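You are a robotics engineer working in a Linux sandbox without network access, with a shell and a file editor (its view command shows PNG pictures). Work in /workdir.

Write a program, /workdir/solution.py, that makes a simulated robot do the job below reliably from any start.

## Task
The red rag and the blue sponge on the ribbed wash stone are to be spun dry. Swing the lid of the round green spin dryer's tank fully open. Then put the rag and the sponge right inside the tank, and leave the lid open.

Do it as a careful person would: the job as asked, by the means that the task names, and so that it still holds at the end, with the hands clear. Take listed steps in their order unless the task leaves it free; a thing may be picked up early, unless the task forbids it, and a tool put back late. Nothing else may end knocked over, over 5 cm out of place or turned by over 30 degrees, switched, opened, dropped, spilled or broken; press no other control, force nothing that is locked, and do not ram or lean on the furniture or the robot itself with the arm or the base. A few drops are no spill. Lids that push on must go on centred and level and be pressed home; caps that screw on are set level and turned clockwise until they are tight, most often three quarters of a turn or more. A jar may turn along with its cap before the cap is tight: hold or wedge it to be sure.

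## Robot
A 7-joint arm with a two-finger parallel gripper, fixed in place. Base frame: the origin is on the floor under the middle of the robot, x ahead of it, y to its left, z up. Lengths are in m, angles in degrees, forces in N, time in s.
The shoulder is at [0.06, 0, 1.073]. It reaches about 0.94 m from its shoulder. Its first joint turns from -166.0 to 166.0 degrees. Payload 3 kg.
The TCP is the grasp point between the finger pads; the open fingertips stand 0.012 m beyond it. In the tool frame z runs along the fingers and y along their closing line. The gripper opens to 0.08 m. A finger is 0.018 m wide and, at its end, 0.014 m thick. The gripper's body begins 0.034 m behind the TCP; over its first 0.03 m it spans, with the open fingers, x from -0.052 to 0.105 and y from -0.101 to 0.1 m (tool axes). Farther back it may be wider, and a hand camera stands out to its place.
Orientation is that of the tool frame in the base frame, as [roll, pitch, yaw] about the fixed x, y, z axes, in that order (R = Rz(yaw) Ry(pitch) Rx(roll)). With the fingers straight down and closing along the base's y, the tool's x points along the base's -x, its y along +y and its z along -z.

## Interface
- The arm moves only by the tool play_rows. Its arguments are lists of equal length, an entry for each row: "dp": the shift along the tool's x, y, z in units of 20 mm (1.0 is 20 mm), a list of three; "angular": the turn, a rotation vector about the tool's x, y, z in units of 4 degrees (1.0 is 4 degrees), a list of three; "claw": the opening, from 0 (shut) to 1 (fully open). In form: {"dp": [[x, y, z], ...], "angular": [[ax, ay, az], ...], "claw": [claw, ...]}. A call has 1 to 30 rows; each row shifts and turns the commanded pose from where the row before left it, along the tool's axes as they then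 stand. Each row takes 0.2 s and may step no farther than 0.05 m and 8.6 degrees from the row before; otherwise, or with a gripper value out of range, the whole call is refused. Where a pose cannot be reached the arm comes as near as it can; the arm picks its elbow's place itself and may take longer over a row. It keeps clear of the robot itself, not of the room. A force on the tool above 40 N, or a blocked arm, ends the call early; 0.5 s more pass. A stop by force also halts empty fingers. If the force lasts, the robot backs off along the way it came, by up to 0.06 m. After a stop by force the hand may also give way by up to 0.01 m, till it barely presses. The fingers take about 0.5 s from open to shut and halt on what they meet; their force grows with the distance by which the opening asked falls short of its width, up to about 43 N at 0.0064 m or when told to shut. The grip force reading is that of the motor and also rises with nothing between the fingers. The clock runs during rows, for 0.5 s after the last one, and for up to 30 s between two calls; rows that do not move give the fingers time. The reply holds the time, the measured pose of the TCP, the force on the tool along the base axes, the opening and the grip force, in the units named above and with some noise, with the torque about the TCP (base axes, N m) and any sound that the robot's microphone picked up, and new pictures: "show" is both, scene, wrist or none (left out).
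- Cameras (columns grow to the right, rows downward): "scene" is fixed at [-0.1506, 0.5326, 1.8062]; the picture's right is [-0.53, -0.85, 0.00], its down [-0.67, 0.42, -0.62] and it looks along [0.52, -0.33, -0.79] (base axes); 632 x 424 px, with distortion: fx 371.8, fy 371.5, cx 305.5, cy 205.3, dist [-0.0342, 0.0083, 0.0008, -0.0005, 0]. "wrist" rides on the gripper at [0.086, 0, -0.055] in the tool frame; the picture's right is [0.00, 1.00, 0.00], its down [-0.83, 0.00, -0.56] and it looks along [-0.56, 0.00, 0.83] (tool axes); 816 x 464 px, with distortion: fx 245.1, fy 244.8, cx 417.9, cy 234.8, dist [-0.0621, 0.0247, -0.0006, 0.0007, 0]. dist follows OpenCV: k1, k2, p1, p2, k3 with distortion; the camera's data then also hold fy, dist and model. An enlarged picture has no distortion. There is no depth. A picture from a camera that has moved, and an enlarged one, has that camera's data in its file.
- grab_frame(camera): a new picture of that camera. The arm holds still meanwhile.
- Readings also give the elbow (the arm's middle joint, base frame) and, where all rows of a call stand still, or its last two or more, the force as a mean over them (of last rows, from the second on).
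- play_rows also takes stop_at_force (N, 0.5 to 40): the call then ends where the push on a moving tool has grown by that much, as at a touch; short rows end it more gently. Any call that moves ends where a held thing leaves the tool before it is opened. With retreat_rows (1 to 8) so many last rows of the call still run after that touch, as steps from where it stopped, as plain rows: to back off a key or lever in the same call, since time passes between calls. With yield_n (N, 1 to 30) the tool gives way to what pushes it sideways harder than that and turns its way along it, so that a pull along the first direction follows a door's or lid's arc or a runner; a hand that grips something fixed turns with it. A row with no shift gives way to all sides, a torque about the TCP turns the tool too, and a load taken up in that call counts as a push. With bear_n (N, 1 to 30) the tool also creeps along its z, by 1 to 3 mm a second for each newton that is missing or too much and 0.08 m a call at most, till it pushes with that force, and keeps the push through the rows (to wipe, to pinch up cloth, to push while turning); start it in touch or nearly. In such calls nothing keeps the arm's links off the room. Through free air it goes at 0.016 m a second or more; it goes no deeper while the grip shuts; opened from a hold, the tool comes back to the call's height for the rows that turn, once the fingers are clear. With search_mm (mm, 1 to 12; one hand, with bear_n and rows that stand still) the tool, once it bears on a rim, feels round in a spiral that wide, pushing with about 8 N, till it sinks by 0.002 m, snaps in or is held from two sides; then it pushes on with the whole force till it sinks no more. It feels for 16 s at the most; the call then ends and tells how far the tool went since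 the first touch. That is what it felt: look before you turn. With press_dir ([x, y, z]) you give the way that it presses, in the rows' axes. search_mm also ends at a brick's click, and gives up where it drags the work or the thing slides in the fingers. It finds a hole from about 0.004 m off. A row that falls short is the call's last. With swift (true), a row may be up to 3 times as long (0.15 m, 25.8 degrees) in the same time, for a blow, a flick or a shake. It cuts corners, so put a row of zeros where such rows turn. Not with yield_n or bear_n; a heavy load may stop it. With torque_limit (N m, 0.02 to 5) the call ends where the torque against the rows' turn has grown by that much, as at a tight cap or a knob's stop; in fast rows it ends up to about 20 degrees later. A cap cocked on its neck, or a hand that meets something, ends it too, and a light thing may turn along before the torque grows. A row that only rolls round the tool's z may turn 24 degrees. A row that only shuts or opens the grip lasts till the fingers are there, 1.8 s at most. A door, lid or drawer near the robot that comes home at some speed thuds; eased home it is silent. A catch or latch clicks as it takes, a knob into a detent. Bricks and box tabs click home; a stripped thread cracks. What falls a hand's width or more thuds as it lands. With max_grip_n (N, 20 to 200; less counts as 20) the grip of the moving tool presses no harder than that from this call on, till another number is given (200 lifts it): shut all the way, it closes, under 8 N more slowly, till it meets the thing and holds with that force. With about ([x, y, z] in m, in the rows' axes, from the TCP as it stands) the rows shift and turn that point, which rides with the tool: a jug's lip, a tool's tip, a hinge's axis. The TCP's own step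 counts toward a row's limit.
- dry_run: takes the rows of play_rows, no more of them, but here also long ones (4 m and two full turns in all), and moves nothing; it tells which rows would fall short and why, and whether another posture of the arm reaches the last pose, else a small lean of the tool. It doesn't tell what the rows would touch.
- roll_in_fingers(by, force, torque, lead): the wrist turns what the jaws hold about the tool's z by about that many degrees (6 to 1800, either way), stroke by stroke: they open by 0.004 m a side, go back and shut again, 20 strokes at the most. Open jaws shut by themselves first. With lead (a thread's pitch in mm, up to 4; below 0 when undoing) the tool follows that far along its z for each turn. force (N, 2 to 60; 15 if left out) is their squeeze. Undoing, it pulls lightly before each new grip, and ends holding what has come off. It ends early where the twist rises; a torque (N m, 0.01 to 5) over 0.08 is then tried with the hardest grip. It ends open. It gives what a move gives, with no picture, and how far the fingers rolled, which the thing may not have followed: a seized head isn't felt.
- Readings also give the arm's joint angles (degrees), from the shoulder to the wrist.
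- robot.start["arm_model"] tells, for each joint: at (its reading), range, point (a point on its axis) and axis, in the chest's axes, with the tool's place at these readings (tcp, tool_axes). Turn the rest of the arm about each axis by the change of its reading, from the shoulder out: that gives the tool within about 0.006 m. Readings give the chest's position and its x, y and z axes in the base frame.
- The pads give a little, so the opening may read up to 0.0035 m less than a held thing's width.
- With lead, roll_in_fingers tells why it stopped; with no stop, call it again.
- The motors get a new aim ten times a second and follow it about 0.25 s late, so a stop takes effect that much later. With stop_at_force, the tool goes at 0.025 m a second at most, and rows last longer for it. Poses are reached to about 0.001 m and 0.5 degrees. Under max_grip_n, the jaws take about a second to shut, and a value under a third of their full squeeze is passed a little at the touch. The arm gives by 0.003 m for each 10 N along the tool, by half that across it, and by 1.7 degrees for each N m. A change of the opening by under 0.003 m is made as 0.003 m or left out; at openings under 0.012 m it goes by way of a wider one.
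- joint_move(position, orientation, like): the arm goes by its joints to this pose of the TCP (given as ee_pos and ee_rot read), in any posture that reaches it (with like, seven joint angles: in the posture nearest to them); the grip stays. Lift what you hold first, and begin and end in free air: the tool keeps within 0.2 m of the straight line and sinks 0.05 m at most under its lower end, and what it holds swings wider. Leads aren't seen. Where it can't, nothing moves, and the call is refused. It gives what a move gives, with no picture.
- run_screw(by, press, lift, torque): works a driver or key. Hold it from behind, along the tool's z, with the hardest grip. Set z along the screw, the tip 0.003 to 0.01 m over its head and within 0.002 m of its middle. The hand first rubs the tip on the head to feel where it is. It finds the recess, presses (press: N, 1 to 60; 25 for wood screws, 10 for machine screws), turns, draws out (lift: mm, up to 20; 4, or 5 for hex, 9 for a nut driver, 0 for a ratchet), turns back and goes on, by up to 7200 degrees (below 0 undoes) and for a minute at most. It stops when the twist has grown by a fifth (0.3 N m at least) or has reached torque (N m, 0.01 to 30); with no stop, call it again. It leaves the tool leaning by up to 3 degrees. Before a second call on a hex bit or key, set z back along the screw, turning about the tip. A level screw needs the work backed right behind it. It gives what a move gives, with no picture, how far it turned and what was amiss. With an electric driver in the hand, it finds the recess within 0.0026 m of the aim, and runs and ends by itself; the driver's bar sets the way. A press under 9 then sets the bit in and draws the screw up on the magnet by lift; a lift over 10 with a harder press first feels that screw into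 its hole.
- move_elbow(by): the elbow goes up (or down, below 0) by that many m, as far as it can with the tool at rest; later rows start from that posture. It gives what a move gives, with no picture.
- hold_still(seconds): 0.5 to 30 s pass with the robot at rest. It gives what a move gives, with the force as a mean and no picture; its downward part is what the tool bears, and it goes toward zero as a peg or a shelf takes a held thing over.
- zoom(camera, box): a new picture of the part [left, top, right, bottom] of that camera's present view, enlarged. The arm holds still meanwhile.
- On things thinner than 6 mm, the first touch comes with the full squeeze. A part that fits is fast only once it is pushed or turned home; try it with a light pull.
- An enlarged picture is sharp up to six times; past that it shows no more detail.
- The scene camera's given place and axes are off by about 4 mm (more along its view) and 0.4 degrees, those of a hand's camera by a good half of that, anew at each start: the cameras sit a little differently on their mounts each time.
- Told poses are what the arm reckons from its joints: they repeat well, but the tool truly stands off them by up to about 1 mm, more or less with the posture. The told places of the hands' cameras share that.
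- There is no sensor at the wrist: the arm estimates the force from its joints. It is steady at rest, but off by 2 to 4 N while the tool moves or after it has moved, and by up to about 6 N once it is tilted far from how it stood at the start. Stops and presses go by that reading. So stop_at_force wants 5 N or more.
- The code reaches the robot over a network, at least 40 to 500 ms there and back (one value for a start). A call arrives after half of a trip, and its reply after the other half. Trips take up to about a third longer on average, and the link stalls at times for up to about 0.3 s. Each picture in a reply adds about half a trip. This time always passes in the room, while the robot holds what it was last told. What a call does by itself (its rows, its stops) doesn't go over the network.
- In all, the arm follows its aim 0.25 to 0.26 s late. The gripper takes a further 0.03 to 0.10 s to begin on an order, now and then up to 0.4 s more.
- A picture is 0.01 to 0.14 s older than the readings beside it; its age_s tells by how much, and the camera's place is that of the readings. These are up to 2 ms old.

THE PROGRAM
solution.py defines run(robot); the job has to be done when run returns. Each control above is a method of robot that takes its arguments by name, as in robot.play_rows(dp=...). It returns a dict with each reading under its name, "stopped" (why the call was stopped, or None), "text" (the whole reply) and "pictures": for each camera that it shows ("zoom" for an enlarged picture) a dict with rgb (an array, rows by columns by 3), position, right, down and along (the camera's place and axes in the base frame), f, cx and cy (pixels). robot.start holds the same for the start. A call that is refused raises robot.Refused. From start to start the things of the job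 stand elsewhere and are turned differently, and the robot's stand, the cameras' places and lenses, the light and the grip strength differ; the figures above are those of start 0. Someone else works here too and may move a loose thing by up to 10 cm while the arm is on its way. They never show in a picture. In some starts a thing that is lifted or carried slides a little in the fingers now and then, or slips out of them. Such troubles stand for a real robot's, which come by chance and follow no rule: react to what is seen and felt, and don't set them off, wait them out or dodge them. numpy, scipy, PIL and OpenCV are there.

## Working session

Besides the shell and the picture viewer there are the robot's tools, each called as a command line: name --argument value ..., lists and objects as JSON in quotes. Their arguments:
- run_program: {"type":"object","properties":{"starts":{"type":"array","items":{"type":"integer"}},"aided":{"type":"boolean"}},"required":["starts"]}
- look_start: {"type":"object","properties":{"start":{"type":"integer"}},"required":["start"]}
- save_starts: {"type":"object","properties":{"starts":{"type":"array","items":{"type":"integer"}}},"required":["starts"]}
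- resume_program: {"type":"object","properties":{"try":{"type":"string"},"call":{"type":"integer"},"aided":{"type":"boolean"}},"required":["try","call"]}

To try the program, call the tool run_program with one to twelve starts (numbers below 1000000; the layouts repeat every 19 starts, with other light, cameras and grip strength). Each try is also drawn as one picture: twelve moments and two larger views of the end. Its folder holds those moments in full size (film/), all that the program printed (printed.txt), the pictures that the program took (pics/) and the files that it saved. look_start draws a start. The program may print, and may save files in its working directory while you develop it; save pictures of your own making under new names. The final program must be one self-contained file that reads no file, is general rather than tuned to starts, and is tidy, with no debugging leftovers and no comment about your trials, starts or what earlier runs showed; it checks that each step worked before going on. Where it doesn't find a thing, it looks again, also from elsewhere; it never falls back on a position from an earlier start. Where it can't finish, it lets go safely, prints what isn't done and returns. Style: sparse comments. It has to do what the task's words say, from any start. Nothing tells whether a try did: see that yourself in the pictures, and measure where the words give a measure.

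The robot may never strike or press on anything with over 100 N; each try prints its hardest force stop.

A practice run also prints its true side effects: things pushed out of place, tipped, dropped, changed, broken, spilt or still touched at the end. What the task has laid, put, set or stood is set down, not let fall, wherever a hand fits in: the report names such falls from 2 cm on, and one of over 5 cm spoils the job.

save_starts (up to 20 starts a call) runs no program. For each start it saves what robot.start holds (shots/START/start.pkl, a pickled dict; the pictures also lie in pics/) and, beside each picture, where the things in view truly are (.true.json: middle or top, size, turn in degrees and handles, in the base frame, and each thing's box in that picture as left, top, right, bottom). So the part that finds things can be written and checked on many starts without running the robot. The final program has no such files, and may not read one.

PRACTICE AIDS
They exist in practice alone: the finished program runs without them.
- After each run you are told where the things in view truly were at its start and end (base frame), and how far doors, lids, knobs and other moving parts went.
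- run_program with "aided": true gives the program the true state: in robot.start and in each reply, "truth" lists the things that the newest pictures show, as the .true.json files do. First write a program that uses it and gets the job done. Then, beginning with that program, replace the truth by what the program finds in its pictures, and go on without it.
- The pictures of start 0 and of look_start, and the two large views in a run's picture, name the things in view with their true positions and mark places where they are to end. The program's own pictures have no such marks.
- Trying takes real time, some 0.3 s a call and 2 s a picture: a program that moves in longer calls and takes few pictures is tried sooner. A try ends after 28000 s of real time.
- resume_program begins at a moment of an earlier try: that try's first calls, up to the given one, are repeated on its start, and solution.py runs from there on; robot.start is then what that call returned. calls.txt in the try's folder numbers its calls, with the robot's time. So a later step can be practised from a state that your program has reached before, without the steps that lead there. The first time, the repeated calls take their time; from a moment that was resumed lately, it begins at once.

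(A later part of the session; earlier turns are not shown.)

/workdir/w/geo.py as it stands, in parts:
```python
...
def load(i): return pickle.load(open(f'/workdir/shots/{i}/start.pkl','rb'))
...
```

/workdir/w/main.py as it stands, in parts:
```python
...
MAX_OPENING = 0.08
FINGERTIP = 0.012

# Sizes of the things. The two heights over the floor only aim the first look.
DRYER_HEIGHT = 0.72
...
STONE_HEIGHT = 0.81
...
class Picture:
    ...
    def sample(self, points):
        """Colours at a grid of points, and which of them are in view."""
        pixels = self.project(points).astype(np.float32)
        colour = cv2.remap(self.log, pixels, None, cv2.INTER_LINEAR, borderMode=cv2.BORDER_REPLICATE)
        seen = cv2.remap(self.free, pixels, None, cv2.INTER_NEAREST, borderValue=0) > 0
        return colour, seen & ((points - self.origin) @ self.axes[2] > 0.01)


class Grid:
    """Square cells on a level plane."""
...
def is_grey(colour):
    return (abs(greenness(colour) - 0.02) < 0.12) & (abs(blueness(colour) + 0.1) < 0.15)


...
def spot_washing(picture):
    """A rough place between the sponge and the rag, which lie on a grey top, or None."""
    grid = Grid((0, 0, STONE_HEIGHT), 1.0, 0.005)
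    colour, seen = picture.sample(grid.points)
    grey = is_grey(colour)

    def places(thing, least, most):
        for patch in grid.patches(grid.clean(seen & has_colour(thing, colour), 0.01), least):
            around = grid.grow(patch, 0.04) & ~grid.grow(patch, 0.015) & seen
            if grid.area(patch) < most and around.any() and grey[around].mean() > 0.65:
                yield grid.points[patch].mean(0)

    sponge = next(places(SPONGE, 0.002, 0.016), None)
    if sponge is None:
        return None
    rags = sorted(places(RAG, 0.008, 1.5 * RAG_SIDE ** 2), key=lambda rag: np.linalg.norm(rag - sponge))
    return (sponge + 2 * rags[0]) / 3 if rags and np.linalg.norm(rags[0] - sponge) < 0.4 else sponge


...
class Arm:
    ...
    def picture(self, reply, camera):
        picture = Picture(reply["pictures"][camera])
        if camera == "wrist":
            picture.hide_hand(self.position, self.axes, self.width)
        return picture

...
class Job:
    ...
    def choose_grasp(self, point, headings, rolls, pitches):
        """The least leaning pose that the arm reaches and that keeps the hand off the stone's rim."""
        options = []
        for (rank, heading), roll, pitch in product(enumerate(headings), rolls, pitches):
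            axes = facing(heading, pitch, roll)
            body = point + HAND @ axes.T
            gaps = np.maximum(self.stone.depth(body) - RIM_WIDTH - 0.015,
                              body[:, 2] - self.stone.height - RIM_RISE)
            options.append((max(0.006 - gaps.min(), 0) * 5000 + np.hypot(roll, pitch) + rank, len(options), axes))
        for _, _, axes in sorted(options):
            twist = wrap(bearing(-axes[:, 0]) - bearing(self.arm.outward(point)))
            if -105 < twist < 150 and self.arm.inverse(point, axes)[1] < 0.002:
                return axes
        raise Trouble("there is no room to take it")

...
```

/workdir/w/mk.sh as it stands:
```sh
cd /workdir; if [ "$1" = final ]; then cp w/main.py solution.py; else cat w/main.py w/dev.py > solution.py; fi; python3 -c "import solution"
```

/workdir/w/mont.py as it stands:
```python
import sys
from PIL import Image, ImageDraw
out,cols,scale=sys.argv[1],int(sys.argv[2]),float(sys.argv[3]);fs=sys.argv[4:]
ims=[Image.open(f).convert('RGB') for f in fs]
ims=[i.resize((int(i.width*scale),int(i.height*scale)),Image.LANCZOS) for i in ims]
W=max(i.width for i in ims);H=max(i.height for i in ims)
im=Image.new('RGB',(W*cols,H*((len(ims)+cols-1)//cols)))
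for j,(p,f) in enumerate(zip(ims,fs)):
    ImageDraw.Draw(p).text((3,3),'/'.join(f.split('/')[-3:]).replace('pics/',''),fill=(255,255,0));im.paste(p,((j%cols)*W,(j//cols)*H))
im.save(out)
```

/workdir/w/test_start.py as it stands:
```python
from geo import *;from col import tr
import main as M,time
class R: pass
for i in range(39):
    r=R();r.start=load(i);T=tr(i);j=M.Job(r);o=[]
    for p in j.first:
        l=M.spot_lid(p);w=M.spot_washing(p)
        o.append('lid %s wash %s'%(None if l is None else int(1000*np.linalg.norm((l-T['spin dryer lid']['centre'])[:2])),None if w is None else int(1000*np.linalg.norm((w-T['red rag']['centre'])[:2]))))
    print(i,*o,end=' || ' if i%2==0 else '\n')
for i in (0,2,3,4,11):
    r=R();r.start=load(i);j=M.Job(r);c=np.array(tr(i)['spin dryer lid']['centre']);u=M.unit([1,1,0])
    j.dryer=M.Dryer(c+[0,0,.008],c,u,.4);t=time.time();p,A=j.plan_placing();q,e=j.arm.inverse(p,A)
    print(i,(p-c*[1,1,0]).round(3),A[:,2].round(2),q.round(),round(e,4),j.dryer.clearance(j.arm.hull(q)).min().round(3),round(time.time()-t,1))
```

```bash
cd /workdir && cat runs/007_start4/printed.txt | cut -c1-230
```

```text
    0.0 __init__<__init__<<module>   p[0.382, 0.193, 1.367] r[180, 0, -180] F[0.0, 0.0, 0.0] w0.0800 g0.0 q[20, -26, 8, 100, 3, 105, 27] 
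    3.1 find_dryer<open_lid          p[0.554, 0.192, 1.06] r[180, 0, -168] F[1.4, -0.7, 0.7] w0.0800 g0.0 q[17, -2, 4, 123, 0, 59, 9] 
    5.4 find_dryer<open_lid          p[0.589, 0.015, 1.06] r[-180, 0, -169] F[2.2, 2.1, 1.4] w0.0800 g0.1 q[8, -2, -6, 123, 0, 59, -10] 
# fit_lid [0.6508, 0.1241, 0.7215]
# find_handle ([0.5517, 0.0259, 0.7575], np.float64(44.72))
    8.4 find_dryer<open_lid          p[0.552, 0.026, 0.888] r[-180, 0, 135] F[2.1, -0.2, 1.9] w0.0800 g0.0 q[9, 9, -6, 139, 1, 33, 48] 
# find_handle ([0.5519, 0.0255, 0.7575], np.float64(44.93))
   10.4 lift_lid<open_lid            p[0.552, 0.026, 0.797] r[180, 0, 135] F[-0.1, -0.1, 2.0] w0.0400 g0.0 q[8, 22, -4, 138, 5, 20, 45] 
   12.8 feel<lift_lid<open_lid       p[0.552, 0.025, 0.756] r[180, 0, 135] F[1.5, -1.3, 2.2] w0.0400 g0.0 q[7, 29, -3, 136, 6, 15, 44] 
   14.0 grip<lift_lid<open_lid       p[0.553, 0.027, 0.756] r[180, 0, 135] F[5.1, 0.3, 1.7] w0.0138 g33.0 q[7, 29, -3, 136, 6, 15, 44] 
   18.8 lift_lid<open_lid            p[0.677, 0.151, 1.005] r[-175, 3, 135] F[-1.0, -7.7, 3.8] w0.0138 g33.1 q[20, 20, -5, 100, -4, 62, 62] 
   20.4 grip<lift_lid<open_lid       p[0.677, 0.151, 1.006] r[-175, 3, 135] F[1.0, -1.4, 1.4] w0.0317 g0.1 q[20, 20, -5, 101, -4, 62, 62] 
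   21.8 lift_lid<open_lid            p[0.676, 0.154, 1.058] r[179, 0, 135] F[1.8, 0.5, 1.8] w0.0317 g0.1 q[18, 15, -4, 100, 2, 64, 58] 
   26.5 before_lid<open_lid          p[0.553, 0.025, 1.032] r[180, 43, -135] F[-0.7, 0.7, 0.2] w0.0317 g0.0 q[59, -28, -59, 152, 28, 15, -74] 
# lid_angle (54.0, 0.35)
   29.0 push_lid<open_lid            p[0.604, 0.076, 0.956] r[180, 43, -135] F[-0.6, 0.4, -0.8] w0.0000 g26.1 q[104, -30, -96, 144, 36, -1, -83] 
   32.4 push_lid<open_lid            p[0.748, 0.221, 1.05] r[-180, 43, -135] F[0.2, -2.8, -0.4] w0.0000 g25.7 q[153, -27, -132, 111, 11, 13, -43] 
# angle_to 86.0
   34.8 push_lid<open_lid            p[0.771, 0.243, 1.053] r[180, 43, -135] F[-4.9, -2.9, 4.0] w0.0000 g25.2 q[156, -32, -133, 104, 1, 15, -36] stopped in row 3: the force on the tool changed by as much as was aske
# angle_to 91.4
   36.6 push_lid<open_lid            p[0.714, 0.187, 1.053] r[-180, 43, -135] F[2.0, 0.1, -0.7] w0.0000 g26.4 q[133, -27, -115, 120, 2, 11, -40] 
   39.6 look_in_tank<open_lid        p[0.636, 0.11, 1.036] r[180, 0, -136] F[1.0, 0.3, 2.5] w0.0800 g0.1 q[131, -18, -116, 112, -19, 61, -20] 
# lid_angle (92.0, 0.35)
   44.1 look_over<find_stone<g       p[0.286, 0.34, 1.28] r[-180, 0, -110] F[0.2, -1.4, 1.9] w0.0800 g0.1 q[96, -30, -28, 114, -14, 94, 0] 
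   46.2 straighten<look_over<find_stone p[0.285, 0.34, 1.28] r[-180, 0, -109] F[1.1, 1.0, 2.5] w0.0800 g0.1 q[55, -26, 1, 114, 0, 91, -15] 
   48.6 look_over<find_stone<g       p[0.099, 0.409, 1.281] r[180, 0, -110] F[1.2, 0.0, 0.6] w0.0800 g0.0 q[60, -27, 18, 113, 8, 92, 6] 
   50.1 straighten<look_over<find_stone p[0.099, 0.409, 1.281] r[180, 0, -110] F[1.7, 0.5, 1.7] w0.0800 g0.1 q[82, -25, 2, 113, 1, 92, 13] 
# intersect ([0.2377, 0.5871, 0.8088], 0.0)
# intersect ([0.1813, 0.386, 0.8299], 0.0002)
# find_stone ([0.2432, 0.5165, 0.8116], 0.075)
   52.9 look_over<locate<pick_rag    p[0.307, 0.334, 1.231] r[180, 0, -110] F[0.7, -1.8, 1.1] w0.0800 g0.0 q[73, -27, -15, 121, -7, 85, -10] 
   54.4 straighten<look_over<locate  p[0.307, 0.335, 1.231] r[180, 0, -110] F[2.0, 0.2, 2.6] w0.0800 g0.1 q[53, -26, 0, 121, 0, 84, -17] 
   58.4 look_over<locate<pick_rag    p[0.171, 0.574, 1.073] r[180, 0, -107] F[2.0, 0.4, 1.4] w0.0800 g0.1 q[62, 6, 18, 110, -2, 63, 7] 
   60.6 straighten<look_over<locate  p[0.171, 0.574, 1.073] r[180, 0, -107] F[1.7, 0.6, 1.1] w0.0800 g0.1 q[74, 6, 5, 110, 0, 63, 6] 
# intersect ([0.2375, 0.5889, 0.8072], 0.0005)
# choose_grasp ([0.2375, 0.5889, 0.8236], 'z', [0.0, 0.0, -1.0], 'head', 45, 'depth', [0.2501])
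   63.4 pick_rag                     p[0.238, 0.589, 0.862] r[180, 0, -135] F[0.5, -0.5, 2.2] w0.0640 g0.0 q[75, 28, -2, 113, 1, 39, 27] 
   66.6 feel<pick_rag                p[0.238, 0.589, 0.822] r[-180, 0, -135] F[2.2, 2.1, 2.1] w0.0640 g0.1 q[75, 32, -1, 113, 1, 35, 28] stopped in row 2: the force on the tool changed by as much as was aske
   67.7 grip<pick_rag                p[0.238, 0.589, 0.822] r[-180, 0, -135] F[2.6, 2.4, 4.1] w0.0640 g0.2 q[75, 32, -1, 113, 1, 35, 28] 
   70.3 grip<pick_rag                p[0.238, 0.589, 0.822] r[-180, 0, -135] F[-0.8, 0.6, 7.0] w0.0022 g32.8 q[74, 32, -1, 112, 1, 35, 28] 
   73.3                              p[0.237, 0.589, 1.079] r[-180, 0, -135] F[0.8, -1.1, 2.0] w0.0022 g33.4 q[72, 11, 1, 103, 0, 66, 28] 
   78.8 place                        p[0.654, 0.126, 1.082] r[176, -13, 146] F[3.7, -1.4, 1.0] w0.0022 g33.0 q[39, 17, -35, 97, 20, 78, 33] 
   80.8 straighten<place             p[0.655, 0.126, 1.082] r[176, -13, 147] F[3.3, -0.9, 0.3] w0.0022 g32.8 q[8, 14, 0, 97, 12, 76, 39] 
   86.0 place                        p[0.658, 0.124, 0.567] r[176, -12, 146] F[1.0, -0.2, 1.7] w0.0022 g33.0 q[7, 70, 3, 88, 16, 30, 28] 
   89.8 feel<place                   p[0.656, 0.127, 0.491] r[176, -12, 147] F[1.4, -0.2, 2.9] w0.0022 g33.5 q[8, 83, 3, 74, 15, 31, 28] 
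   91.8 grip<place                   p[0.655, 0.127, 0.49] r[177, -13, 147] F[2.1, -0.2, 1.6] w0.0800 g0.0 q[8, 83, 3, 74, 15, 31, 28] 
   93.8 place                        p[0.654, 0.127, 0.57] r[177, -12, 146] F[2.3, -0.8, 0.7] w0.0800 g0.1 q[8, 69, 3, 89, 16, 30, 29] 
   97.5 rise<place                   p[0.653, 0.128, 1.0] r[177, -12, 146] F[1.5, -0.3, -0.5] w0.0800 g0.1 q[9, 18, 0, 105, 12, 65, 38] 
  101.2 look_in_tank                 p[0.637, 0.11, 1.035] r[-180, 0, -135] F[1.3, -0.4, 1.9] w0.0800 g0.0 q[6, 9, 5, 113, -1, 58, -34] 
# holds ('rag', True)
  105.0 look_over<locate<pick_sponge p[0.306, 0.335, 1.233] r[-180, 0, -110] F[1.3, -0.1, 0.0] w0.0800 g0.0 q[25, -28, 22, 121, 10, 86, -26] 
  106.7 straighten<look_over<locate  p[0.306, 0.335, 1.233] r[-180, 0, -110] F[0.8, 0.6, 2.1] w0.0800 g0.0 q[52, -26, 1, 121, 1, 84, -17] 
  109.7 look_over<locate<pick_sponge p[0.112, 0.38, 1.011] r[180, 0, -107] F[2.0, -0.1, 1.2] w0.0800 g0.1 q[62, -26, 21, 153, 11, 52, 0] 
  111.2 straighten<look_over<locate  p[0.112, 0.38, 1.011] r[180, 0, -107] F[1.7, -0.3, 2.3] w0.0800 g0.0 q[80, -24, 2, 153, 1, 51, 8] 
# intersect ([0.1809, 0.3875, 0.8287], 0.0006)
# fit_sponge ([0.1796, 0.3872, 0.8271], np.float64(-45.0), 0.031)
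# choose_grasp ([0.1796, 0.3872, 0.8346], 'z', [-0.0376, -0.4274, -0.9033], 'head', 141, 'depth', [0.1516])
  114.9 pick_sponge                  p[0.182, 0.412, 0.888] r[159, -15, -40] F[2.4, 1.3, 1.7] w0.0800 g0.1 q[80, 11, -5, 132, -4, 63, -60] 
# fit_sponge ([0.1819, 0.39, 0.8271], np.float64(-45.0), 0.031)
  116.4 pick_sponge                  p[0.182, 0.404, 0.866] r[159, -15, -39] F[1.7, 0.1, 1.7] w0.0800 g0.1 q[80, 12, -5, 134, -4, 59, -60] 
  118.8 feel<pick_sponge             p[0.182, 0.392, 0.837] r[160, -14, -40] F[0.7, 0.7, 3.2] w0.0800 g0.1 q[82, 15, -8, 137, -3, 53, -61] stopped in row 1: the force on the tool changed by as much as was aske
  120.2 grip<pick_sponge             p[0.182, 0.392, 0.837] r[160, -14, -40] F[1.3, 0.2, 4.6] w0.0317 g7.8 q[82, 15, -8, 137, -3, 54, -61] 
  122.2                              p[0.182, 0.392, 0.972] r[160, -15, -40] F[1.4, -0.2, 1.6] w0.0313 g6.2 q[80, -1, -6, 133, -4, 73, -61] 
  128.9 place                        p[0.5, 0.245, 0.971] r[176, -12, 147] F[1.2, -0.1, 1.8] w0.0313 g5.8 q[48, 2, -22, 132, 17, 51, 48] 
  131.1 place                        p[0.654, 0.128, 0.971] r[176, -12, 147] F[3.0, -0.6, 1.5] w0.0313 g6.0 q[33, 22, -26, 105, 23, 64, 30] 
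  132.9 straighten<place             p[0.655, 0.128, 0.971] r[176, -12, 147] F[1.2, -0.7, 0.3] w0.0313 g5.9 q[9, 20, 0, 106, 12, 62, 36] 
  137.1 place                        p[0.655, 0.126, 0.565] r[176, -13, 147] F[1.5, -0.1, 2.0] w0.0313 g6.4 q[8, 70, 3, 88, 16, 30, 28] 
  141.1 feel<place                   p[0.657, 0.127, 0.497] r[176, -12, 147] F[1.6, -2.3, 5.9] w0.0315 g6.3 q[8, 82, 3, 75, 16, 31, 28] stopped in row 3: the force on the tool changed by as much as was aske
  143.5 grip<place                   p[0.658, 0.127, 0.497] r[176, -12, 147] F[3.3, -3.2, 0.0] w0.0796 g0.0 q[8, 82, 3, 75, 16, 31, 28] 
  145.5 place                        p[0.656, 0.128, 0.575] r[177, -13, 146] F[2.2, -0.3, 1.8] w0.0796 g0.0 q[8, 68, 3, 89, 16, 31, 29] 
  149.3 rise<place                   p[0.655, 0.129, 1.0] r[177, -13, 146] F[1.0, 0.0, 1.5] w0.0796 g0.1 q[10, 18, 0, 104, 12, 66, 38] 
  153.0 look_in_tank                 p[0.637, 0.11, 1.036] r[180, 0, -135] F[0.3, -0.2, 1.8] w0.0796 g0.0 q[7, 9, 4, 113, 0, 58, -34] 
# holds ('sponge', True)
Done.
```

View /workdir/runs/007_start4/film.png

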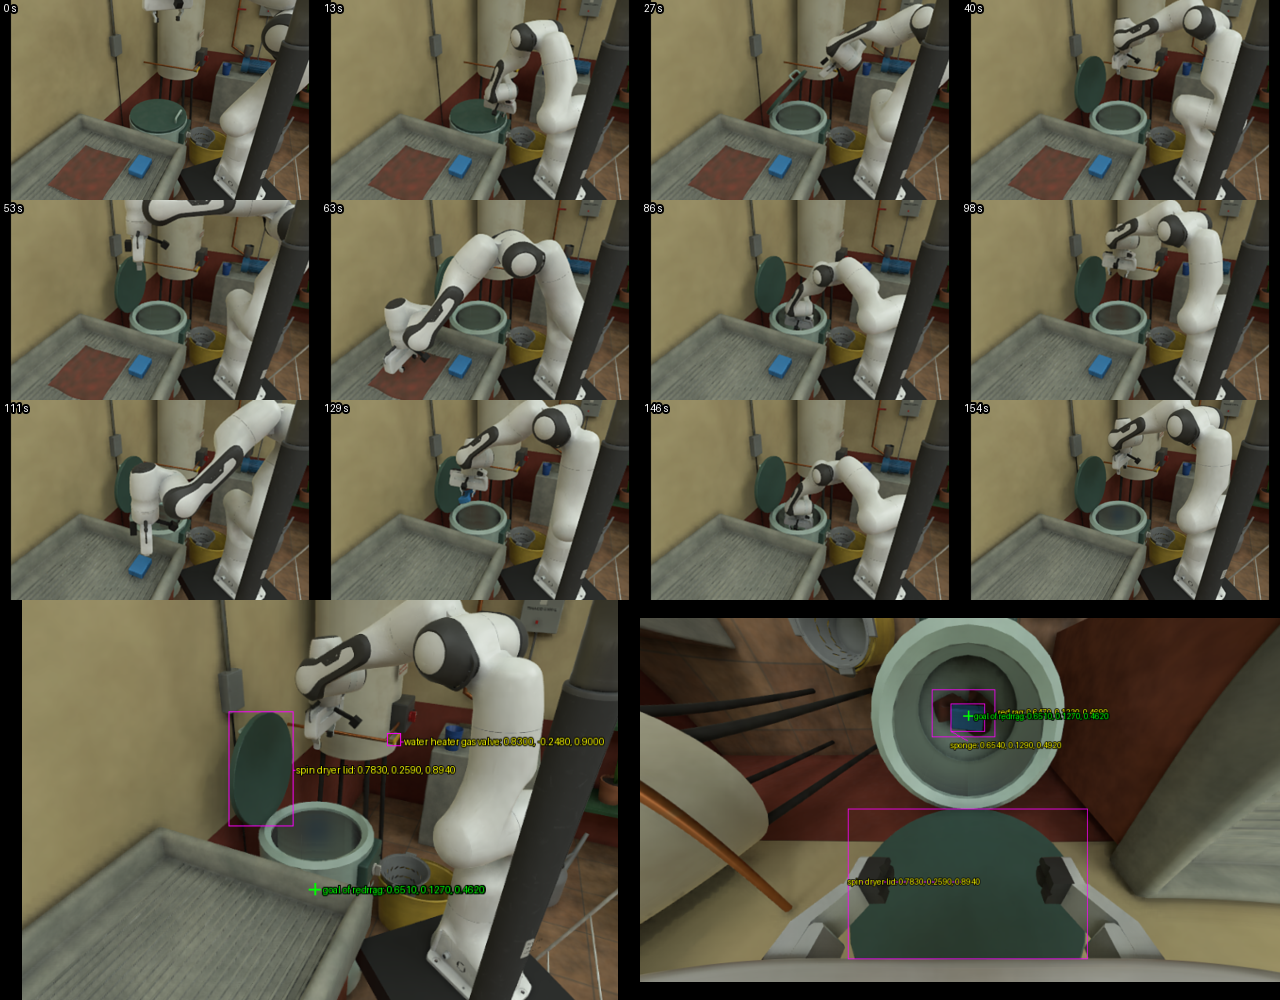

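```bash
cd /workdir && python3 w/mont.py /tmp/m.png 2 0.9 runs/007_start4/pics/030_wrist.png runs/007_start4/pics/033_wrist.png runs/007_start4/pics/070_wrist.png runs/007_start4/pics/072_wrist.png runs/007_start4/pics/044_wrist.png runs/007_start4/pics/062_wrist.png; cat w/geo.py w/col.py | head -60
```

```text
import json,pickle,numpy as np,cv2
def load(i): return pickle.load(open(f'/workdir/shots/{i}/start.pkl','rb'))
def loadpic(path):
    p=json.load(open(path[:-4]+'.json')); p['rgb']=cv2.imread(path)[:,:,::-1].copy(); return p
def KD(p):
    K=np.array([[p['f'],0,p['cx']],[0,p.get('fy',p['f']),p['cy']],[0,0,1.]]);return K,np.array(p.get('dist',[0]*5),float)
def Rc(p): return np.array([p['right'],p['down'],p['along']],float)
def ray(p,uv):
    K,D=KD(p);n=cv2.undistortPoints(np.array(uv,float).reshape(-1,1,2),K,D).reshape(-1,2)
    d=np.c_[n,np.ones(len(n))]@Rc(p);return d/np.linalg.norm(d,axis=1,keepdims=True)
def proj(p,X):
    K,D=KD(p);c=(np.array(X,float).reshape(-1,3)-p['position'])@Rc(p).T
    return cv2.projectPoints(c,np.zeros(3),np.zeros(3),K,D)[0].reshape(-1,2)
def tri(obs):
    A=np.zeros((3,3));b=np.zeros(3)
    for p,uv in obs:
        d=ray(p,uv)[0];M=np.eye(3)-np.outer(d,d);A+=M;b+=M@p['position']
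    X=np.linalg.solve(A,b);return X,[np.round(proj(p,X)[0]-uv,1).tolist() for p,uv in obs]
def onz(p,uv,z):
    d=ray(p,uv);o=np.array(p['position']);return o+d*((z-o[2])/d[:,2:3])
from geo import *
import sys
def tr(i):
    T={}
    for c in('scene','wrist'):
        for t in json.load(open(f'/workdir/shots/{i}/pics/000_{c}.true.json'))['things']: T[t['name']]=t
    return T
if __name__=='__main__':
  u=np.array([.7071,.7071,0]);v=np.array([-.7071,.7071,0]);rng=np.random.default_rng(0)
  out={}
  for i in range(39):
    d=load(i);T=tr(i);c=np.array(T['spin dryer lid']['centre'])*[1,1,0]
    def box(u0,u1,v0,v1,z): return c+rng.uniform(u0,u1,(300,1))*u+rng.uniform(v0,v1,(300,1))*v+[0,0,z]
    S=dict(lid=box(-.06,.12,-.11,.11,.72),handle=box(-.139,-.135,-.03,.03,.757),rag=box(-.06,.13,.53,.71,.81),sponge=box(-.168,-.128,.49,.55,.84),stone=box(-.2,.2,.77,.85,.81),wall=box(.31,.311,.3,.6,1.0))
    for cam in('scene','wrist'):
        p=d['pictures'][cam];im=cv2.GaussianBlur(p['rgb'].astype(np.float32),(0,0),1.0);L=np.log(im+4)
        for n,X in S.items():
            q=np.round(proj(p,X)).astype(int);ok=(q[:,0]>=0)&(q[:,1]>=0)&(q[:,0]<im.shape[1])&(q[:,1]<(im.shape[0] if cam=='scene' else 290))
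            if ok.sum()<100: continue
            l=L[q[ok,1],q[ok,0]];f=np.c_[l[:,1]-l[:,0],l[:,2]-l[:,1],im[q[ok,1],q[ok,0],1]]
            out.setdefault((cam,n),[]).append(np.percentile(f,[5,50,95],axis=0))
  for k,a in sorted(out.items()):
    a=np.array(a);print(k,len(a),' | '.join('%s p5min %.2f med %.2f..%.2f p95max %.2f'%(n,a[:,0,j].min(),a[:,1,j].min(),a[:,1,j].max(),a[:,2,j].max()) for j,n in enumerate(('G/R','B/G','G'))))
  print({tuple(np.round(tr(i)['spin dryer lid']['centre'],2).tolist()+np.round(np.array(tr(i)['sponge']['centre'])-tr(i)['spin dryer lid']['centre'],2).tolist()) for i in range(39)})
```

View /tmp/m.png

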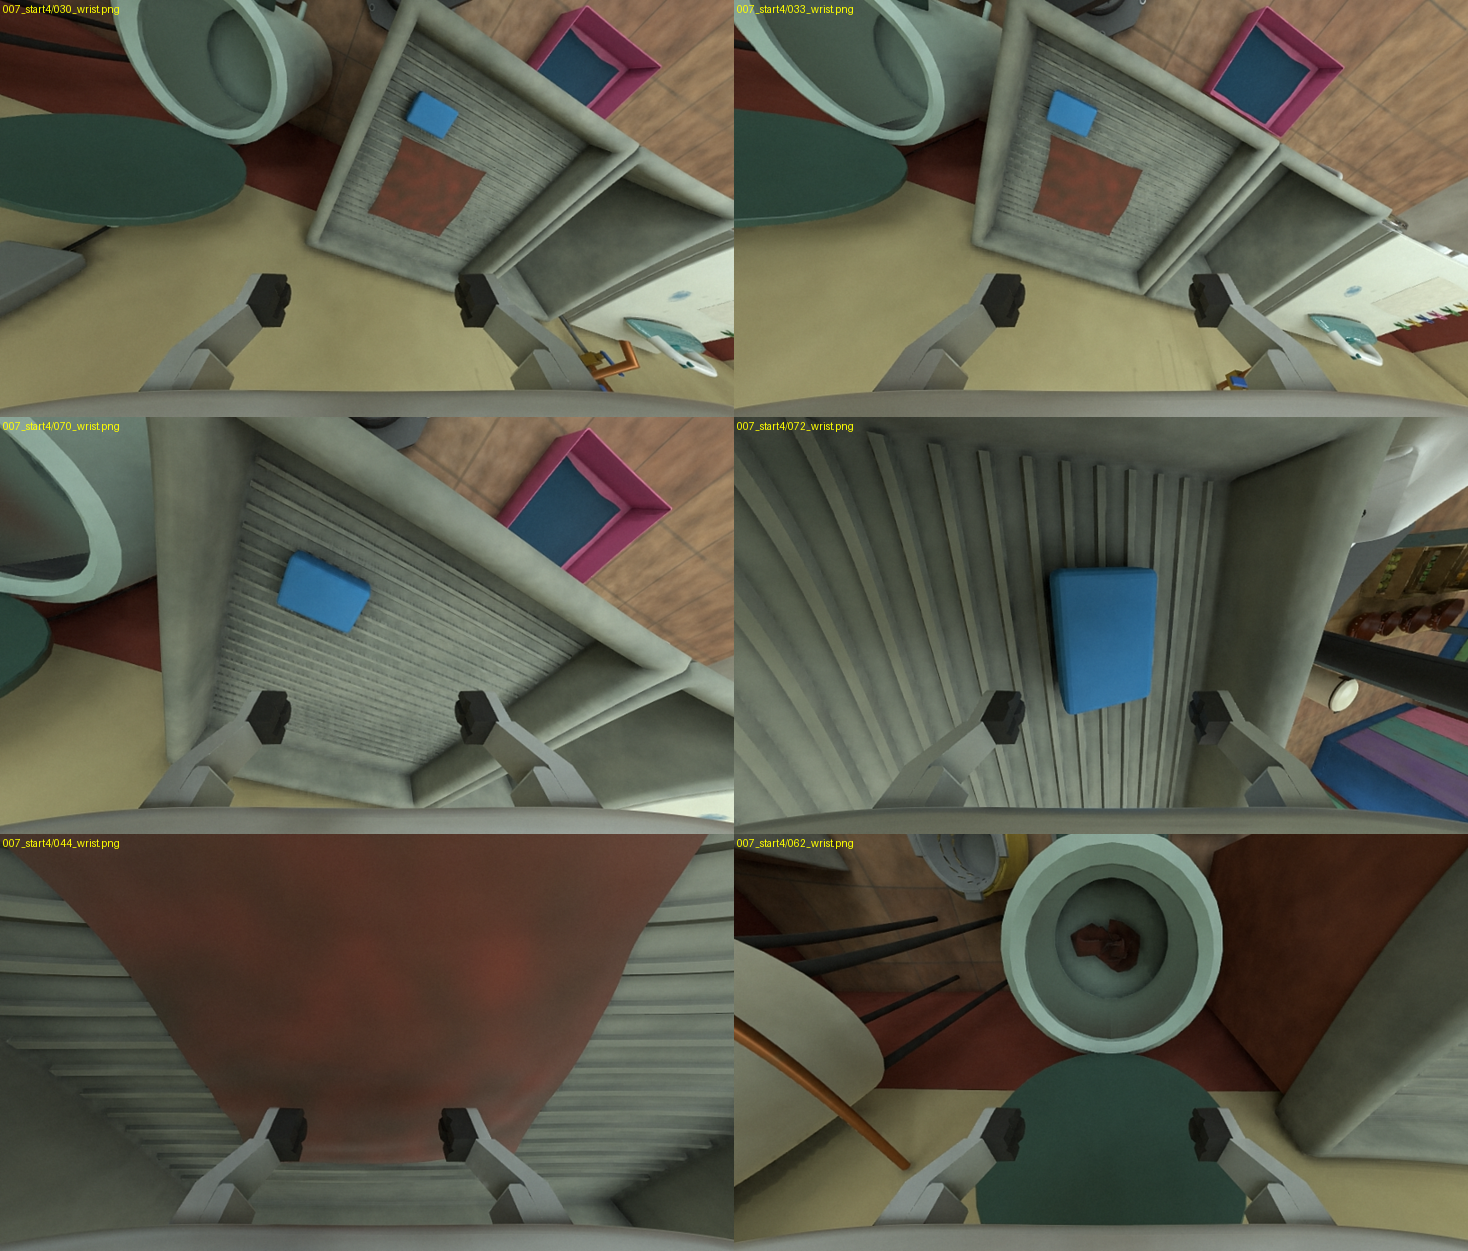

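View /workdir/runs/007_start4/stone.png

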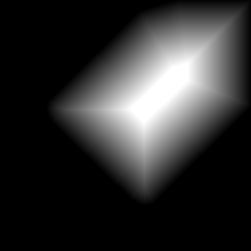

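```bash
cd /workdir/w && cat > t2.py <<'E'
from geo import *;from col import tr
import main as M
class R: pass
for i in range(39):
    r=R();r.start=load(i);T=tr(i);j=M.Job(r)
    for n,p in zip(('wrist','scene'),j.first):
        w=M.spot_washing(p)
        if w is not None and np.linalg.norm((w-T['red rag']['centre'])[:2])>.12: print(i,n,w.round(2),np.linalg.norm(w[:2]).round(2),np.round(T['sponge']['centre'],2))
        if w is None: print(i,n,None)
print(j.arm.limits)
E
python3 t2.py; cat ../shots/0/pics/000_scene.true.json | head -c 2500
```

```text
2 wrist None
4 scene [ 0.94 -0.61  0.81] 1.12 [0.18 0.39 0.82]
8 wrist None
9 wrist None
9 scene [ 0.96 -0.93  0.81] 1.33 [0.21 0.35 0.82]
10 wrist None
13 wrist None
16 wrist None
17 wrist [ 0.97 -0.96  0.81] 1.36 [0.21 0.35 0.82]
19 wrist None
20 wrist [ 0.97 -0.96  0.81] 1.37 [0.21 0.35 0.82]
21 wrist None
23 wrist None
23 scene [ 0.97 -0.8   0.81] 1.26 [0.18 0.39 0.82]
26 wrist [ 0.96 -0.94  0.81] 1.35 [0.21 0.35 0.82]
27 wrist None
33 wrist [ 0.96 -0.93  0.81] 1.33 [0.21 0.35 0.82]
34 wrist [ 0.96 -0.95  0.81] 1.35 [0.21 0.35 0.82]
35 wrist None
37 wrist [ 0.96 -0.94  0.81] 1.35 [0.21 0.35 0.82]
[[-164.  164.]
 [ -99.   99.]
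 [-164.  164.]
 [   6.  174.]
 [-164.  164.]
 [ -33.  179.]
 [-209.  119.]]
{"time_s": 0.0, "things": [{"name": "spin dryer lid", "centre": [0.684, 0.09, 0.713], "handles": [[0.587, -0.007, 0.757]], "moves": "turns", "axis": [-0.71, 0.71, 0.0], "pivot": [0.813, 0.219, 0.712], "now": -0.0, "shut_open": [0.0, 92.0], "box": [238, 154, 334, 229]}, {"name": "sponge", "centre": [0.212, 0.353, 0.825], "corners": [[0.202, 0.407, 0.827], [0.159, 0.364, 0.823], [0.223, 0.3, 0.827], [0.266, 0.343, 0.823]], "top_z": 0.841, "box": [274, 292, 305, 331]}, {"name": "red rag", "centre": [0.269, 0.554, 0.81], "corners": [[0.258, 0.72, 0.81], [0.101, 0.54, 0.812], [0.282, 0.379, 0.809], [0.439, 0.559, 0.811]], "top_z": 0.812, "own_corners": [[0.282, 0.379, 0.809], [0.439, 0.559, 0.811], [0.258, 0.72, 0.81], [0.101, 0.54, 0.812]], "lies_open": 1.0, "box": [156, 286, 270, 387]}]}
```

```bash
cd /workdir && python3 - <<'E'
s=open('w/main.py').read()
s=s.replace('''    grid = Grid((0, 0, STONE_HEIGHT), 1.0, 0.005)
    colour, seen = picture.sample(grid.points)
    grey = is_grey(colour)
''','''    grid = Grid((0, 0, STONE_HEIGHT), REACH, 0.005)
    colour, seen = picture.sample(grid.points)
    seen &= np.linalg.norm(grid.points[..., :2], axis=2) < REACH
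    grey = is_grey(colour)
''')
s=s.replace('''FINGERTIP = 0.012
''','''FINGERTIP = 0.012
REACH = 0.95
''')
s=s.replace("if -105 < twist < 150 and","if -120 < twist < 150 and")
open('w/main.py','w').write(s)
E
cd w && python3 test_start.py; cd .. && sh w/mk.sh
```

```text
0 lid 13 wash 66 lid 20 wash 64 || 1 lid 17 wash 67 lid 11 wash 59
2 lid 11 wash None lid 11 wash 85 || 3 lid 10 wash 71 lid 17 wash 71
4 lid 6 wash 73 lid 12 wash 71 || 5 lid 3 wash 71 lid 11 wash 69
6 lid 3 wash 81 lid 10 wash 70 || 7 lid 3 wash 73 lid 24 wash 69
8 lid 19 wash None lid 14 wash 60 || 9 lid 13 wash None lid 11 wash 66
10 lid 5 wash None lid 10 wash 66 || 11 lid 4 wash 68 lid 14 wash 68
12 lid 10 wash 66 lid 17 wash 69 || 13 lid 3 wash None lid 10 wash 57
14 lid 3 wash 72 lid 13 wash 63 || 15 lid 10 wash 68 lid 50 wash 75
16 lid 4 wash None lid 6 wash 75 || 17 lid 3 wash None lid 6 wash 63
18 lid 3 wash 72 lid 18 wash 65 || 19 lid 3 wash None lid 10 wash 67
20 lid 3 wash None lid 3 wash 72 || 21 lid 4 wash None lid 14 wash 75
22 lid 10 wash 72 lid 17 wash 66 || 23 lid 6 wash None lid 17 wash 71
24 lid 13 wash 72 lid 11 wash 78 || 25 lid 3 wash 70 lid 11 wash 61
26 lid 3 wash None lid 11 wash 64 || 27 lid 9 wash None lid 4 wash 72
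28 lid 3 wash 67 lid 11 wash 79 || 29 lid 10 wash 70 lid 14 wash 57
30 lid 4 wash 68 lid 11 wash 71 || 31 lid 4 wash 67 lid 17 wash 55
32 lid 10 wash 67 lid 10 wash 79 || 33 lid 3 wash 65 lid 16 wash 78
34 lid 13 wash 70 lid 25 wash 76 || 35 lid 9 wash None lid 17 wash 51
36 lid 10 wash 60 lid 18 wash 59 || 37 lid 3 wash None lid 13 wash 84
38 lid 3 wash 68 lid 11 wash 54 || 0 [0.004 0.004 0.49 ] [-0.15  0.17 -0.97] [ 7. 88.  0. 63. 18. 38. 25.] 0.0 0.029 0.1
2 [-0.008 -0.004  0.49 ] [-0.19  0.12 -0.97] [ 3. 95.  0. 48. 10. 48. 25.] 0.0 0.024 0.1
3 [-0.013 -0.011  0.49 ] [-0.21  0.07 -0.97] [ 9. 97.  0. 43.  7. 52. 25.] 0.0 0.021 0.1
4 [0.005 0.003 0.49 ] [-0.15  0.17 -0.97] [11. 83.  0. 74. 22. 31. 25.] 0.0 0.029 0.1
11 [-0.015  0.005  0.515] [-0.15  0.11 -0.98] [ 7. 97.  0. 39.  9. 52. -6.] 0.0 0.015 0.1
```

run_program --starts '[100,101,102,103,104,105,106,107,108,109,110,111]'

```text
start 100: the program ran to its end; ended at 25 s after 20 calls; force stops 0; side effects: none; picture: runs/008_start100/film.png
truly, at the start (base frame, m): spin dryer lid middle [0.684, 0.09, 0.713], turned to -0.0 degrees (shut 0.0, open 92.0); sponge middle [0.212, 0.353, 0.825]; red rag middle [0.268, 0.554, 0.81], its own corners [[0.282, 0.38, 0.809], [0.438, 0.559, 0.811], [0.258, 0.72, 0.81], [0.101, 0.54, 0.812]], 100% lying open
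truly, at the end (base frame, m): spin dryer lid middle [0.7, 0.106, 0.799], turned to 28.4 degrees (shut 0.0, open 92.0); sponge middle [0.212, 0.353, 0.825]; red rag middle [0.268, 0.554, 0.81], its own corners [[0.282, 0.38, 0.809], [0.438, 0.559, 0.811], [0.258, 0.72, 0.81], [0.101, 0.54, 0.812]], 100% lying open; spin dryer dial middle [0.52, -0.046, 0.63], turned to -0.0 degrees (shut 0.0, open 90.0)
truly, parts that move: spin dryer lid turns from 0 (shut) to 92 (open) degrees: -0 at the start, -0 to 29.1 on the way, 28.4 at the end; water heater gas valve turns from 0 (shut) to 90 (open) degrees: -0 at the start, -0 to -0 on the way, -0 at the end; spin dryer dial turns from 0 (shut) to 90 (open) degrees: -0 at the start, -0 to -0 on the way, -0 at the end
    0.0 __init__<__init__<<module>   p[0.39, -0.089, 1.342] r[-180, 0, 180] F[0.0, 0.0, 0.0] w0.0802 g0.1 q[-4, -33, -7, 110, -4, 103, -11] 
    3.3 find_dryer<open_lid          p[0.588, 0.167, 1.06] r[-180, 0, -172] F[-0.8, -0.4, -0.2] w0.0802 g0.1 q[6, 2, 11, 118, -1, 60, 10] 
    5.2 find_dryer<open_lid          p[0.614, -0.01, 1.06] r[180, 0, -172] F[-1.3, -0.5, 2.1] w0.0802 g0.0 q[-3, 2, 2, 118, 0, 60, -9] 
# fit_lid [0.6878, 0.0883, 0.7159]
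# find_handle ([0.5866, -0.0112, 0.7519], np.float64(44.52))
    7.6 find_dryer<open_lid          p[0.586, -0.011, 0.881] r[180, 0, 134] F[-2.1, -0.9, 0.8] w0.0802 g0.1 q[0, 14, -1, 132, 1, 34, 44] 
# find_handle ([0.5879, -0.0117, 0.7519], np.float64(45.06))
    9.2 lift_lid<open_lid            p[0.589, -0.011, 0.792] r[180, 0, 135] F[-0.6, 0.4, 1.2] w0.0399 g0.1 q[0, 26, -1, 131, 1, 23, 43] 
   11.4 feel<lift_lid<open_lid       p[0.587, -0.012, 0.75] r[180, 0, 135] F[-0.7, -1.1, 2.2] w0.0399 g0.1 q[0, 32, -1, 129, 1, 18, 42] 
   12.6 grip<lift_lid<open_lid       p[0.59, -0.01, 0.75] r[180, 0, 135] F[5.7, 3.6, 1.5] w0.0137 g28.6 q[0, 33, -1, 129, 1, 18, 43] 
   15.4 lift_lid<open_lid            p[0.633, 0.034, 0.892] r[-177, 0, 135] F[-2.4, -0.4, 1.1] w0.0000 g23.2 q[7, 20, -3, 121, -2, 42, 50] stopped in row 12: the held thing left the tool; the commanded pose is
   16.4 grip<lift_lid<open_lid       p[0.633, 0.033, 0.891] r[-177, 0, 135] F[-1.2, -0.2, 2.0] w0.0319 g0.1 q[7, 20, -3, 121, -2, 42, 50] 
   17.6 lift_lid<open_lid            p[0.632, 0.034, 0.946] r[-180, 0, 135] F[-0.4, -0.8, 0.0] w0.0319 g0.1 q[6, 13, -2, 121, 1, 46, 48] 
   21.6 before_lid<open_lid          p[0.589, -0.011, 1.026] r[-180, 43, -135] F[0.4, 0.9, 0.5] w0.0319 g0.0 q[19, -7, -24, 140, 64, 33, -103] 
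Trying again: the lid is not seen
   22.8 before_lid<open_lid          p[0.588, -0.011, 1.026] r[180, 43, -135] F[-0.9, 0.1, -0.3] w0.0319 g0.0 q[19, -7, -24, 140, 63, 33, -102] 
Trying again: the lid is not seen
   24.1 before_lid<open_lid          p[0.589, -0.011, 1.026] r[180, 43, -135] F[0.0, 0.6, -0.6] w0.0319 g0.0 q[19, -7, -24, 140, 63, 33, -102] 
Trying again: the lid is not seen
   25.3 before_lid<open_lid          p[0.588, -0.011, 1.027] r[180, 43, -135] F[0.8, 0.2, 0.6] w0.0319 g0.0 q[19, -7, -24, 140, 63, 33, -102] 
Trying again: the lid is not seen
Not done: the lid is not open; the rag and the sponge are not in the tank

start 101: the program ran to its end; ended at 27 s after 20 calls; force stops 0; side effects: none; picture: runs/008_start101/film.png
truly, at the start (base frame, m): spin dryer lid middle [0.684, 0.09, 0.713], turned to -0.0 degrees (shut 0.0, open 92.0); sponge middle [0.212, 0.353, 0.825]; red rag middle [0.269, 0.554, 0.81], its own corners [[0.282, 0.379, 0.809], [0.439, 0.559, 0.811], [0.258, 0.72, 0.81], [0.101, 0.54, 0.812]], 100% lying open
truly, at the end (base frame, m): spin dryer lid middle [0.74, 0.145, 0.861], turned to 54.9 degrees (shut 0.0, open 92.0); sponge middle [0.212, 0.353, 0.825]; red rag middle [0.269, 0.554, 0.81], its own corners [[0.282, 0.379, 0.809], [0.439, 0.559, 0.811], [0.258, 0.72, 0.81], [0.101, 0.54, 0.812]], 100% lying open; spin dryer dial middle [0.52, -0.046, 0.63], turned to -0.0 degrees (shut 0.0, open 90.0); water heater gas valve middle [0.866, -0.284, 0.9], turned to -0.0 degrees (shut 0.0, open 90.0)
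truly, parts that move: spin dryer lid turns from 0 (shut) to 92 (open) degrees: -0 at the start, -0 to 54.9 on the way, 54.9 at the end; water heater gas valve turns from 0 (shut) to 90 (open) degrees: -0 at the start, -0 to -0 on the way, -0 at the end; spin dryer dial turns from 0 (shut) to 90 (open) degrees: -0 at the start, -0 to -0 on the way, -0 at the end
    0.0 __init__<__init__<<module>   p[0.465, 0.138, 1.388] r[180, 0, 180] F[0.0, 0.0, 0.0] w0.0800 g0.0 q[15, -15, 3, 87, 1, 108, 18] 
    2.8 find_dryer<open_lid          p[0.588, 0.168, 1.059] r[-180, 0, -172] F[-0.4, -0.2, 0.2] w0.0800 g0.0 q[14, 2, 3, 118, 0, 60, 10] 
    4.8 find_dryer<open_lid          p[0.614, -0.011, 1.06] r[180, 0, -172] F[0.1, 0.0, -1.2] w0.0800 g0.1 q[4, 2, -6, 118, 0, 60, -10] 
# fit_lid [0.6801, 0.0911, 0.7238]
# find_handle ([0.5812, -0.0065, 0.7598], np.float64(44.65))
    7.1 find_dryer<open_lid          p[0.582, -0.006, 0.89] r[180, 0, 134] F[0.1, -0.1, 0.5] w0.0800 g0.0 q[7, 12, -7, 133, 3, 35, 43] 
# find_handle ([0.5845, -0.0037, 0.7598], np.float64(44.77))
    8.7 lift_lid<open_lid            p[0.585, -0.004, 0.8] r[180, 0, 135] F[-0.6, 1.3, 0.5] w0.0400 g0.2 q[6, 25, -5, 132, 6, 24, 40] 
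   10.9 feel<lift_lid<open_lid       p[0.583, -0.003, 0.758] r[180, 0, 135] F[-0.6, -1.6, 2.5] w0.0400 g0.0 q[5, 31, -4, 130, 7, 19, 40] 
   11.9 grip<lift_lid<open_lid       p[0.583, -0.004, 0.758] r[-180, 0, 135] F[-1.0, -0.6, 2.4] w0.0139 g26.0 q[5, 31, -5, 130, 7, 19, 40] 
   16.5 lift_lid<open_lid            p[0.705, 0.118, 1.007] r[-180, 1, 135] F[-7.6, -5.5, 1.3] w0.0139 g26.1 q[15, 22, -5, 98, 1, 60, 55] 
   18.0 grip<lift_lid<open_lid       p[0.705, 0.118, 1.007] r[-180, 1, 135] F[-0.8, -1.9, -1.0] w0.0319 g0.0 q[15, 22, -5, 98, 1, 60, 55] 
   19.1 lift_lid<open_lid            p[0.707, 0.12, 1.059] r[179, 0, 135] F[0.6, -1.8, -1.6] w0.0319 g0.1 q[14, 20, -4, 94, 2, 66, 54] 
   23.8 before_lid<open_lid          p[0.58, -0.006, 1.035] r[-180, 43, -135] F[-0.1, -0.7, 2.5] w0.0319 g0.1 q[36, -12, -40, 143, 57, 28, -97] 
Trying again: the lid is not seen
   24.9 before_lid<open_lid          p[0.58, -0.008, 1.034] r[-180, 43, -135] F[-1.5, 0.6, 1.0] w0.0319 g0.0 q[36, -12, -41, 143, 57, 29, -98] 
Trying again: the lid is not seen
   26.1 before_lid<open_lid          p[0.581, -0.008, 1.034] r[180, 43, -135] F[-1.2, 0.1, 0.3] w0.0319 g0.0 q[36, -12, -40, 142, 56, 29, -97] 
Trying again: the lid is not seen
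   27.3 before_lid<open_lid          p[0.581, -0.008, 1.034] r[180, 43, -135] F[-1.1, 0.1, 0.3] w0.0319 g0.1 q[36, -12, -40, 142, 56, 29, -97] 
Trying again: the lid is not seen
Not done: the lid is not open; the rag and the sponge are not in the tank

start 102: the program ran to its end; ended at 138 s after 68 calls; force stops 1, the hardest at 42 N; side effects: none; picture: runs/008_start102/film.png
truly, at the start (base frame, m): spin dryer lid middle [0.684, 0.09, 0.713], turned to -0.0 degrees (shut 0.0, open 92.0); sponge middle [0.212, 0.353, 0.825]; red rag middle [0.268, 0.554, 0.81], its own corners [[0.282, 0.38, 0.809], [0.438, 0.559, 0.811], [0.258, 0.72, 0.81], [0.101, 0.54, 0.812]], 100% lying open
truly, at the end (base frame, m): spin dryer lid middle [0.818, 0.224, 0.894], turned to 92.0 degrees (shut 0.0, open 92.0); sponge middle [0.692, 0.098, 0.491]; spin dryer drum top [0.686, 0.092, 0.462], turned -45.0 degrees; red rag middle [0.673, 0.078, 0.469], its own corners [[0.572, 0.054, 0.461], [0.714, 0.026, 0.461], [0.677, 0.064, 0.461], [0.61, 0.121, 0.468]], 29% lying open; spin dryer dial middle [0.52, -0.046, 0.63], turned to -0.0 degrees (shut 0.0, open 90.0)
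truly, parts that move: spin dryer lid turns from 0 (shut) to 92 (open) degrees: -0 at the start, -0 to 92 on the way, 92 at the end; water heater gas valve turns from 0 (shut) to 90 (open) degrees: -0 at the start, -0 to -0 on the way, -0 at the end; spin dryer dial turns from 0 (shut) to 90 (open) degrees: -0 at the start, -0 to -0 on the way, -0 at the end
[0.139, 0.35, 1.013] r[180, 0, -113] F[0.9, -1.2, 0.3] w0.0799 g0.0 q[62, -31, 16, 157, 10, 53, 2] 
  102.0 straighten<look_over<locate  p[0.139, 0.35, 1.013] r[180, 0, -113] F[-1.3, -0.3, -0.4] w0.0799 g0.1 q[78, -30, -1, 157, -1, 52, 10] 
# intersect ([0.209, 0.3498, 0.8291], 0.0005)
# fit_sponge ([0.2073, 0.3485, 0.8288], np.float64(-45.0), 0.031)
# choose_grasp ([0.2073, 0.3485, 0.8363], 'z', [-0.1711, -0.1711, -0.9703], 'head', -45, 'depth', [0.1477])
  106.8 pick_sponge                  p[0.218, 0.359, 0.895] r[-166, 0, 135] F[-0.4, -1.4, 0.6] w0.0799 g0.1 q[54, -2, 11, 148, 7, 47, 104] 
# fit_sponge ([0.2088, 0.3575, 0.8288], np.float64(-45.0), 0.031)
  107.9 pick_sponge                  p[0.214, 0.363, 0.87] r[-166, 0, 135] F[0.1, -1.1, 1.5] w0.0799 g0.0 q[54, 2, 11, 148, 6, 43, 105] 
  109.9 feel<pick_sponge             p[0.209, 0.358, 0.836] r[-166, 0, 135] F[1.2, -0.3, 3.0] w0.0799 g0.2 q[54, 7, 12, 150, 6, 36, 106] 
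  111.1 grip<pick_sponge             p[0.209, 0.358, 0.837] r[-166, 0, 135] F[1.0, -0.8, 6.0] w0.0300 g10.0 q[54, 7, 12, 150, 6, 37, 106] stopped in row 1: the held thing left the tool; the commanded pose is 
  113.0                              p[0.209, 0.357, 0.974] r[-166, 0, 135] F[-0.3, -1.8, 0.6] w0.0297 g9.9 q[53, -13, 12, 146, 8, 60, 105] 
  117.6 place                        p[0.686, 0.094, 0.973] r[176, -12, 148] F[-2.7, 0.3, 0.1] w0.0297 g9.2 q[24, 26, -21, 98, 21, 67, 27] 
  119.0 straighten<place             p[0.686, 0.094, 0.973] r[176, -12, 148] F[-1.3, 1.6, -0.5] w0.0297 g9.9 q[6, 24, 0, 99, 12, 65, 33] 
  123.2 place                        p[0.686, 0.096, 0.563] r[177, -12, 148] F[0.3, 0.5, -0.8] w0.0297 g9.6 q[5, 74, 2, 80, 15, 36, 26] 
  127.0 feel<place                   p[0.687, 0.095, 0.497] r[176, -13, 148] F[-0.5, 0.0, 5.4] w0.0297 g10.6 q[5, 86, 2, 66, 14, 37, 26] stopped in row 3: the force on the tool changed by as much as was aske
  128.8 grip<place                   p[0.686, 0.095, 0.496] r[176, -13, 148] F[-1.9, -0.8, 0.3] w0.0797 g0.0 q[5, 86, 2, 65, 14, 37, 26] 
  130.6 place                        p[0.686, 0.094, 0.575] r[176, -13, 147] F[0.2, -0.1, 0.5] w0.0797 g0.1 q[5, 71, 2, 82, 15, 35, 26] 
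  134.2 rise<place                   p[0.684, 0.095, 1.001] r[176, -13, 147] F[-0.3, -1.4, 0.8] w0.0797 g0.1 q[6, 22, 0, 98, 12, 68, 34] 
  137.7 look_in_tank                 p[0.667, 0.076, 1.031] r[-180, 0, -135] F[-3.4, -1.6, -1.1] w0.0797 g0.1 q[2, 13, 6, 108, -2, 59, -37] 
# holds ('sponge', True)
Done.

start 103: the program ran to its end; ended at 141 s after 69 calls; force stops 0; side effects: none; picture: runs/008_start103/film.png
truly, at the start (base frame, m): spin dryer lid middle [0.649, 0.126, 0.713], turned to -0.0 degrees (shut 0.0, open 92.0); sponge middle [0.177, 0.389, 0.825]; red rag middle [0.233, 0.589, 0.81], its own corners [[0.246, 0.415, 0.809], [0.403, 0.595, 0.811], [0.223, 0.755, 0.81], [0.066, 0.576, 0.812]], 100% lying open
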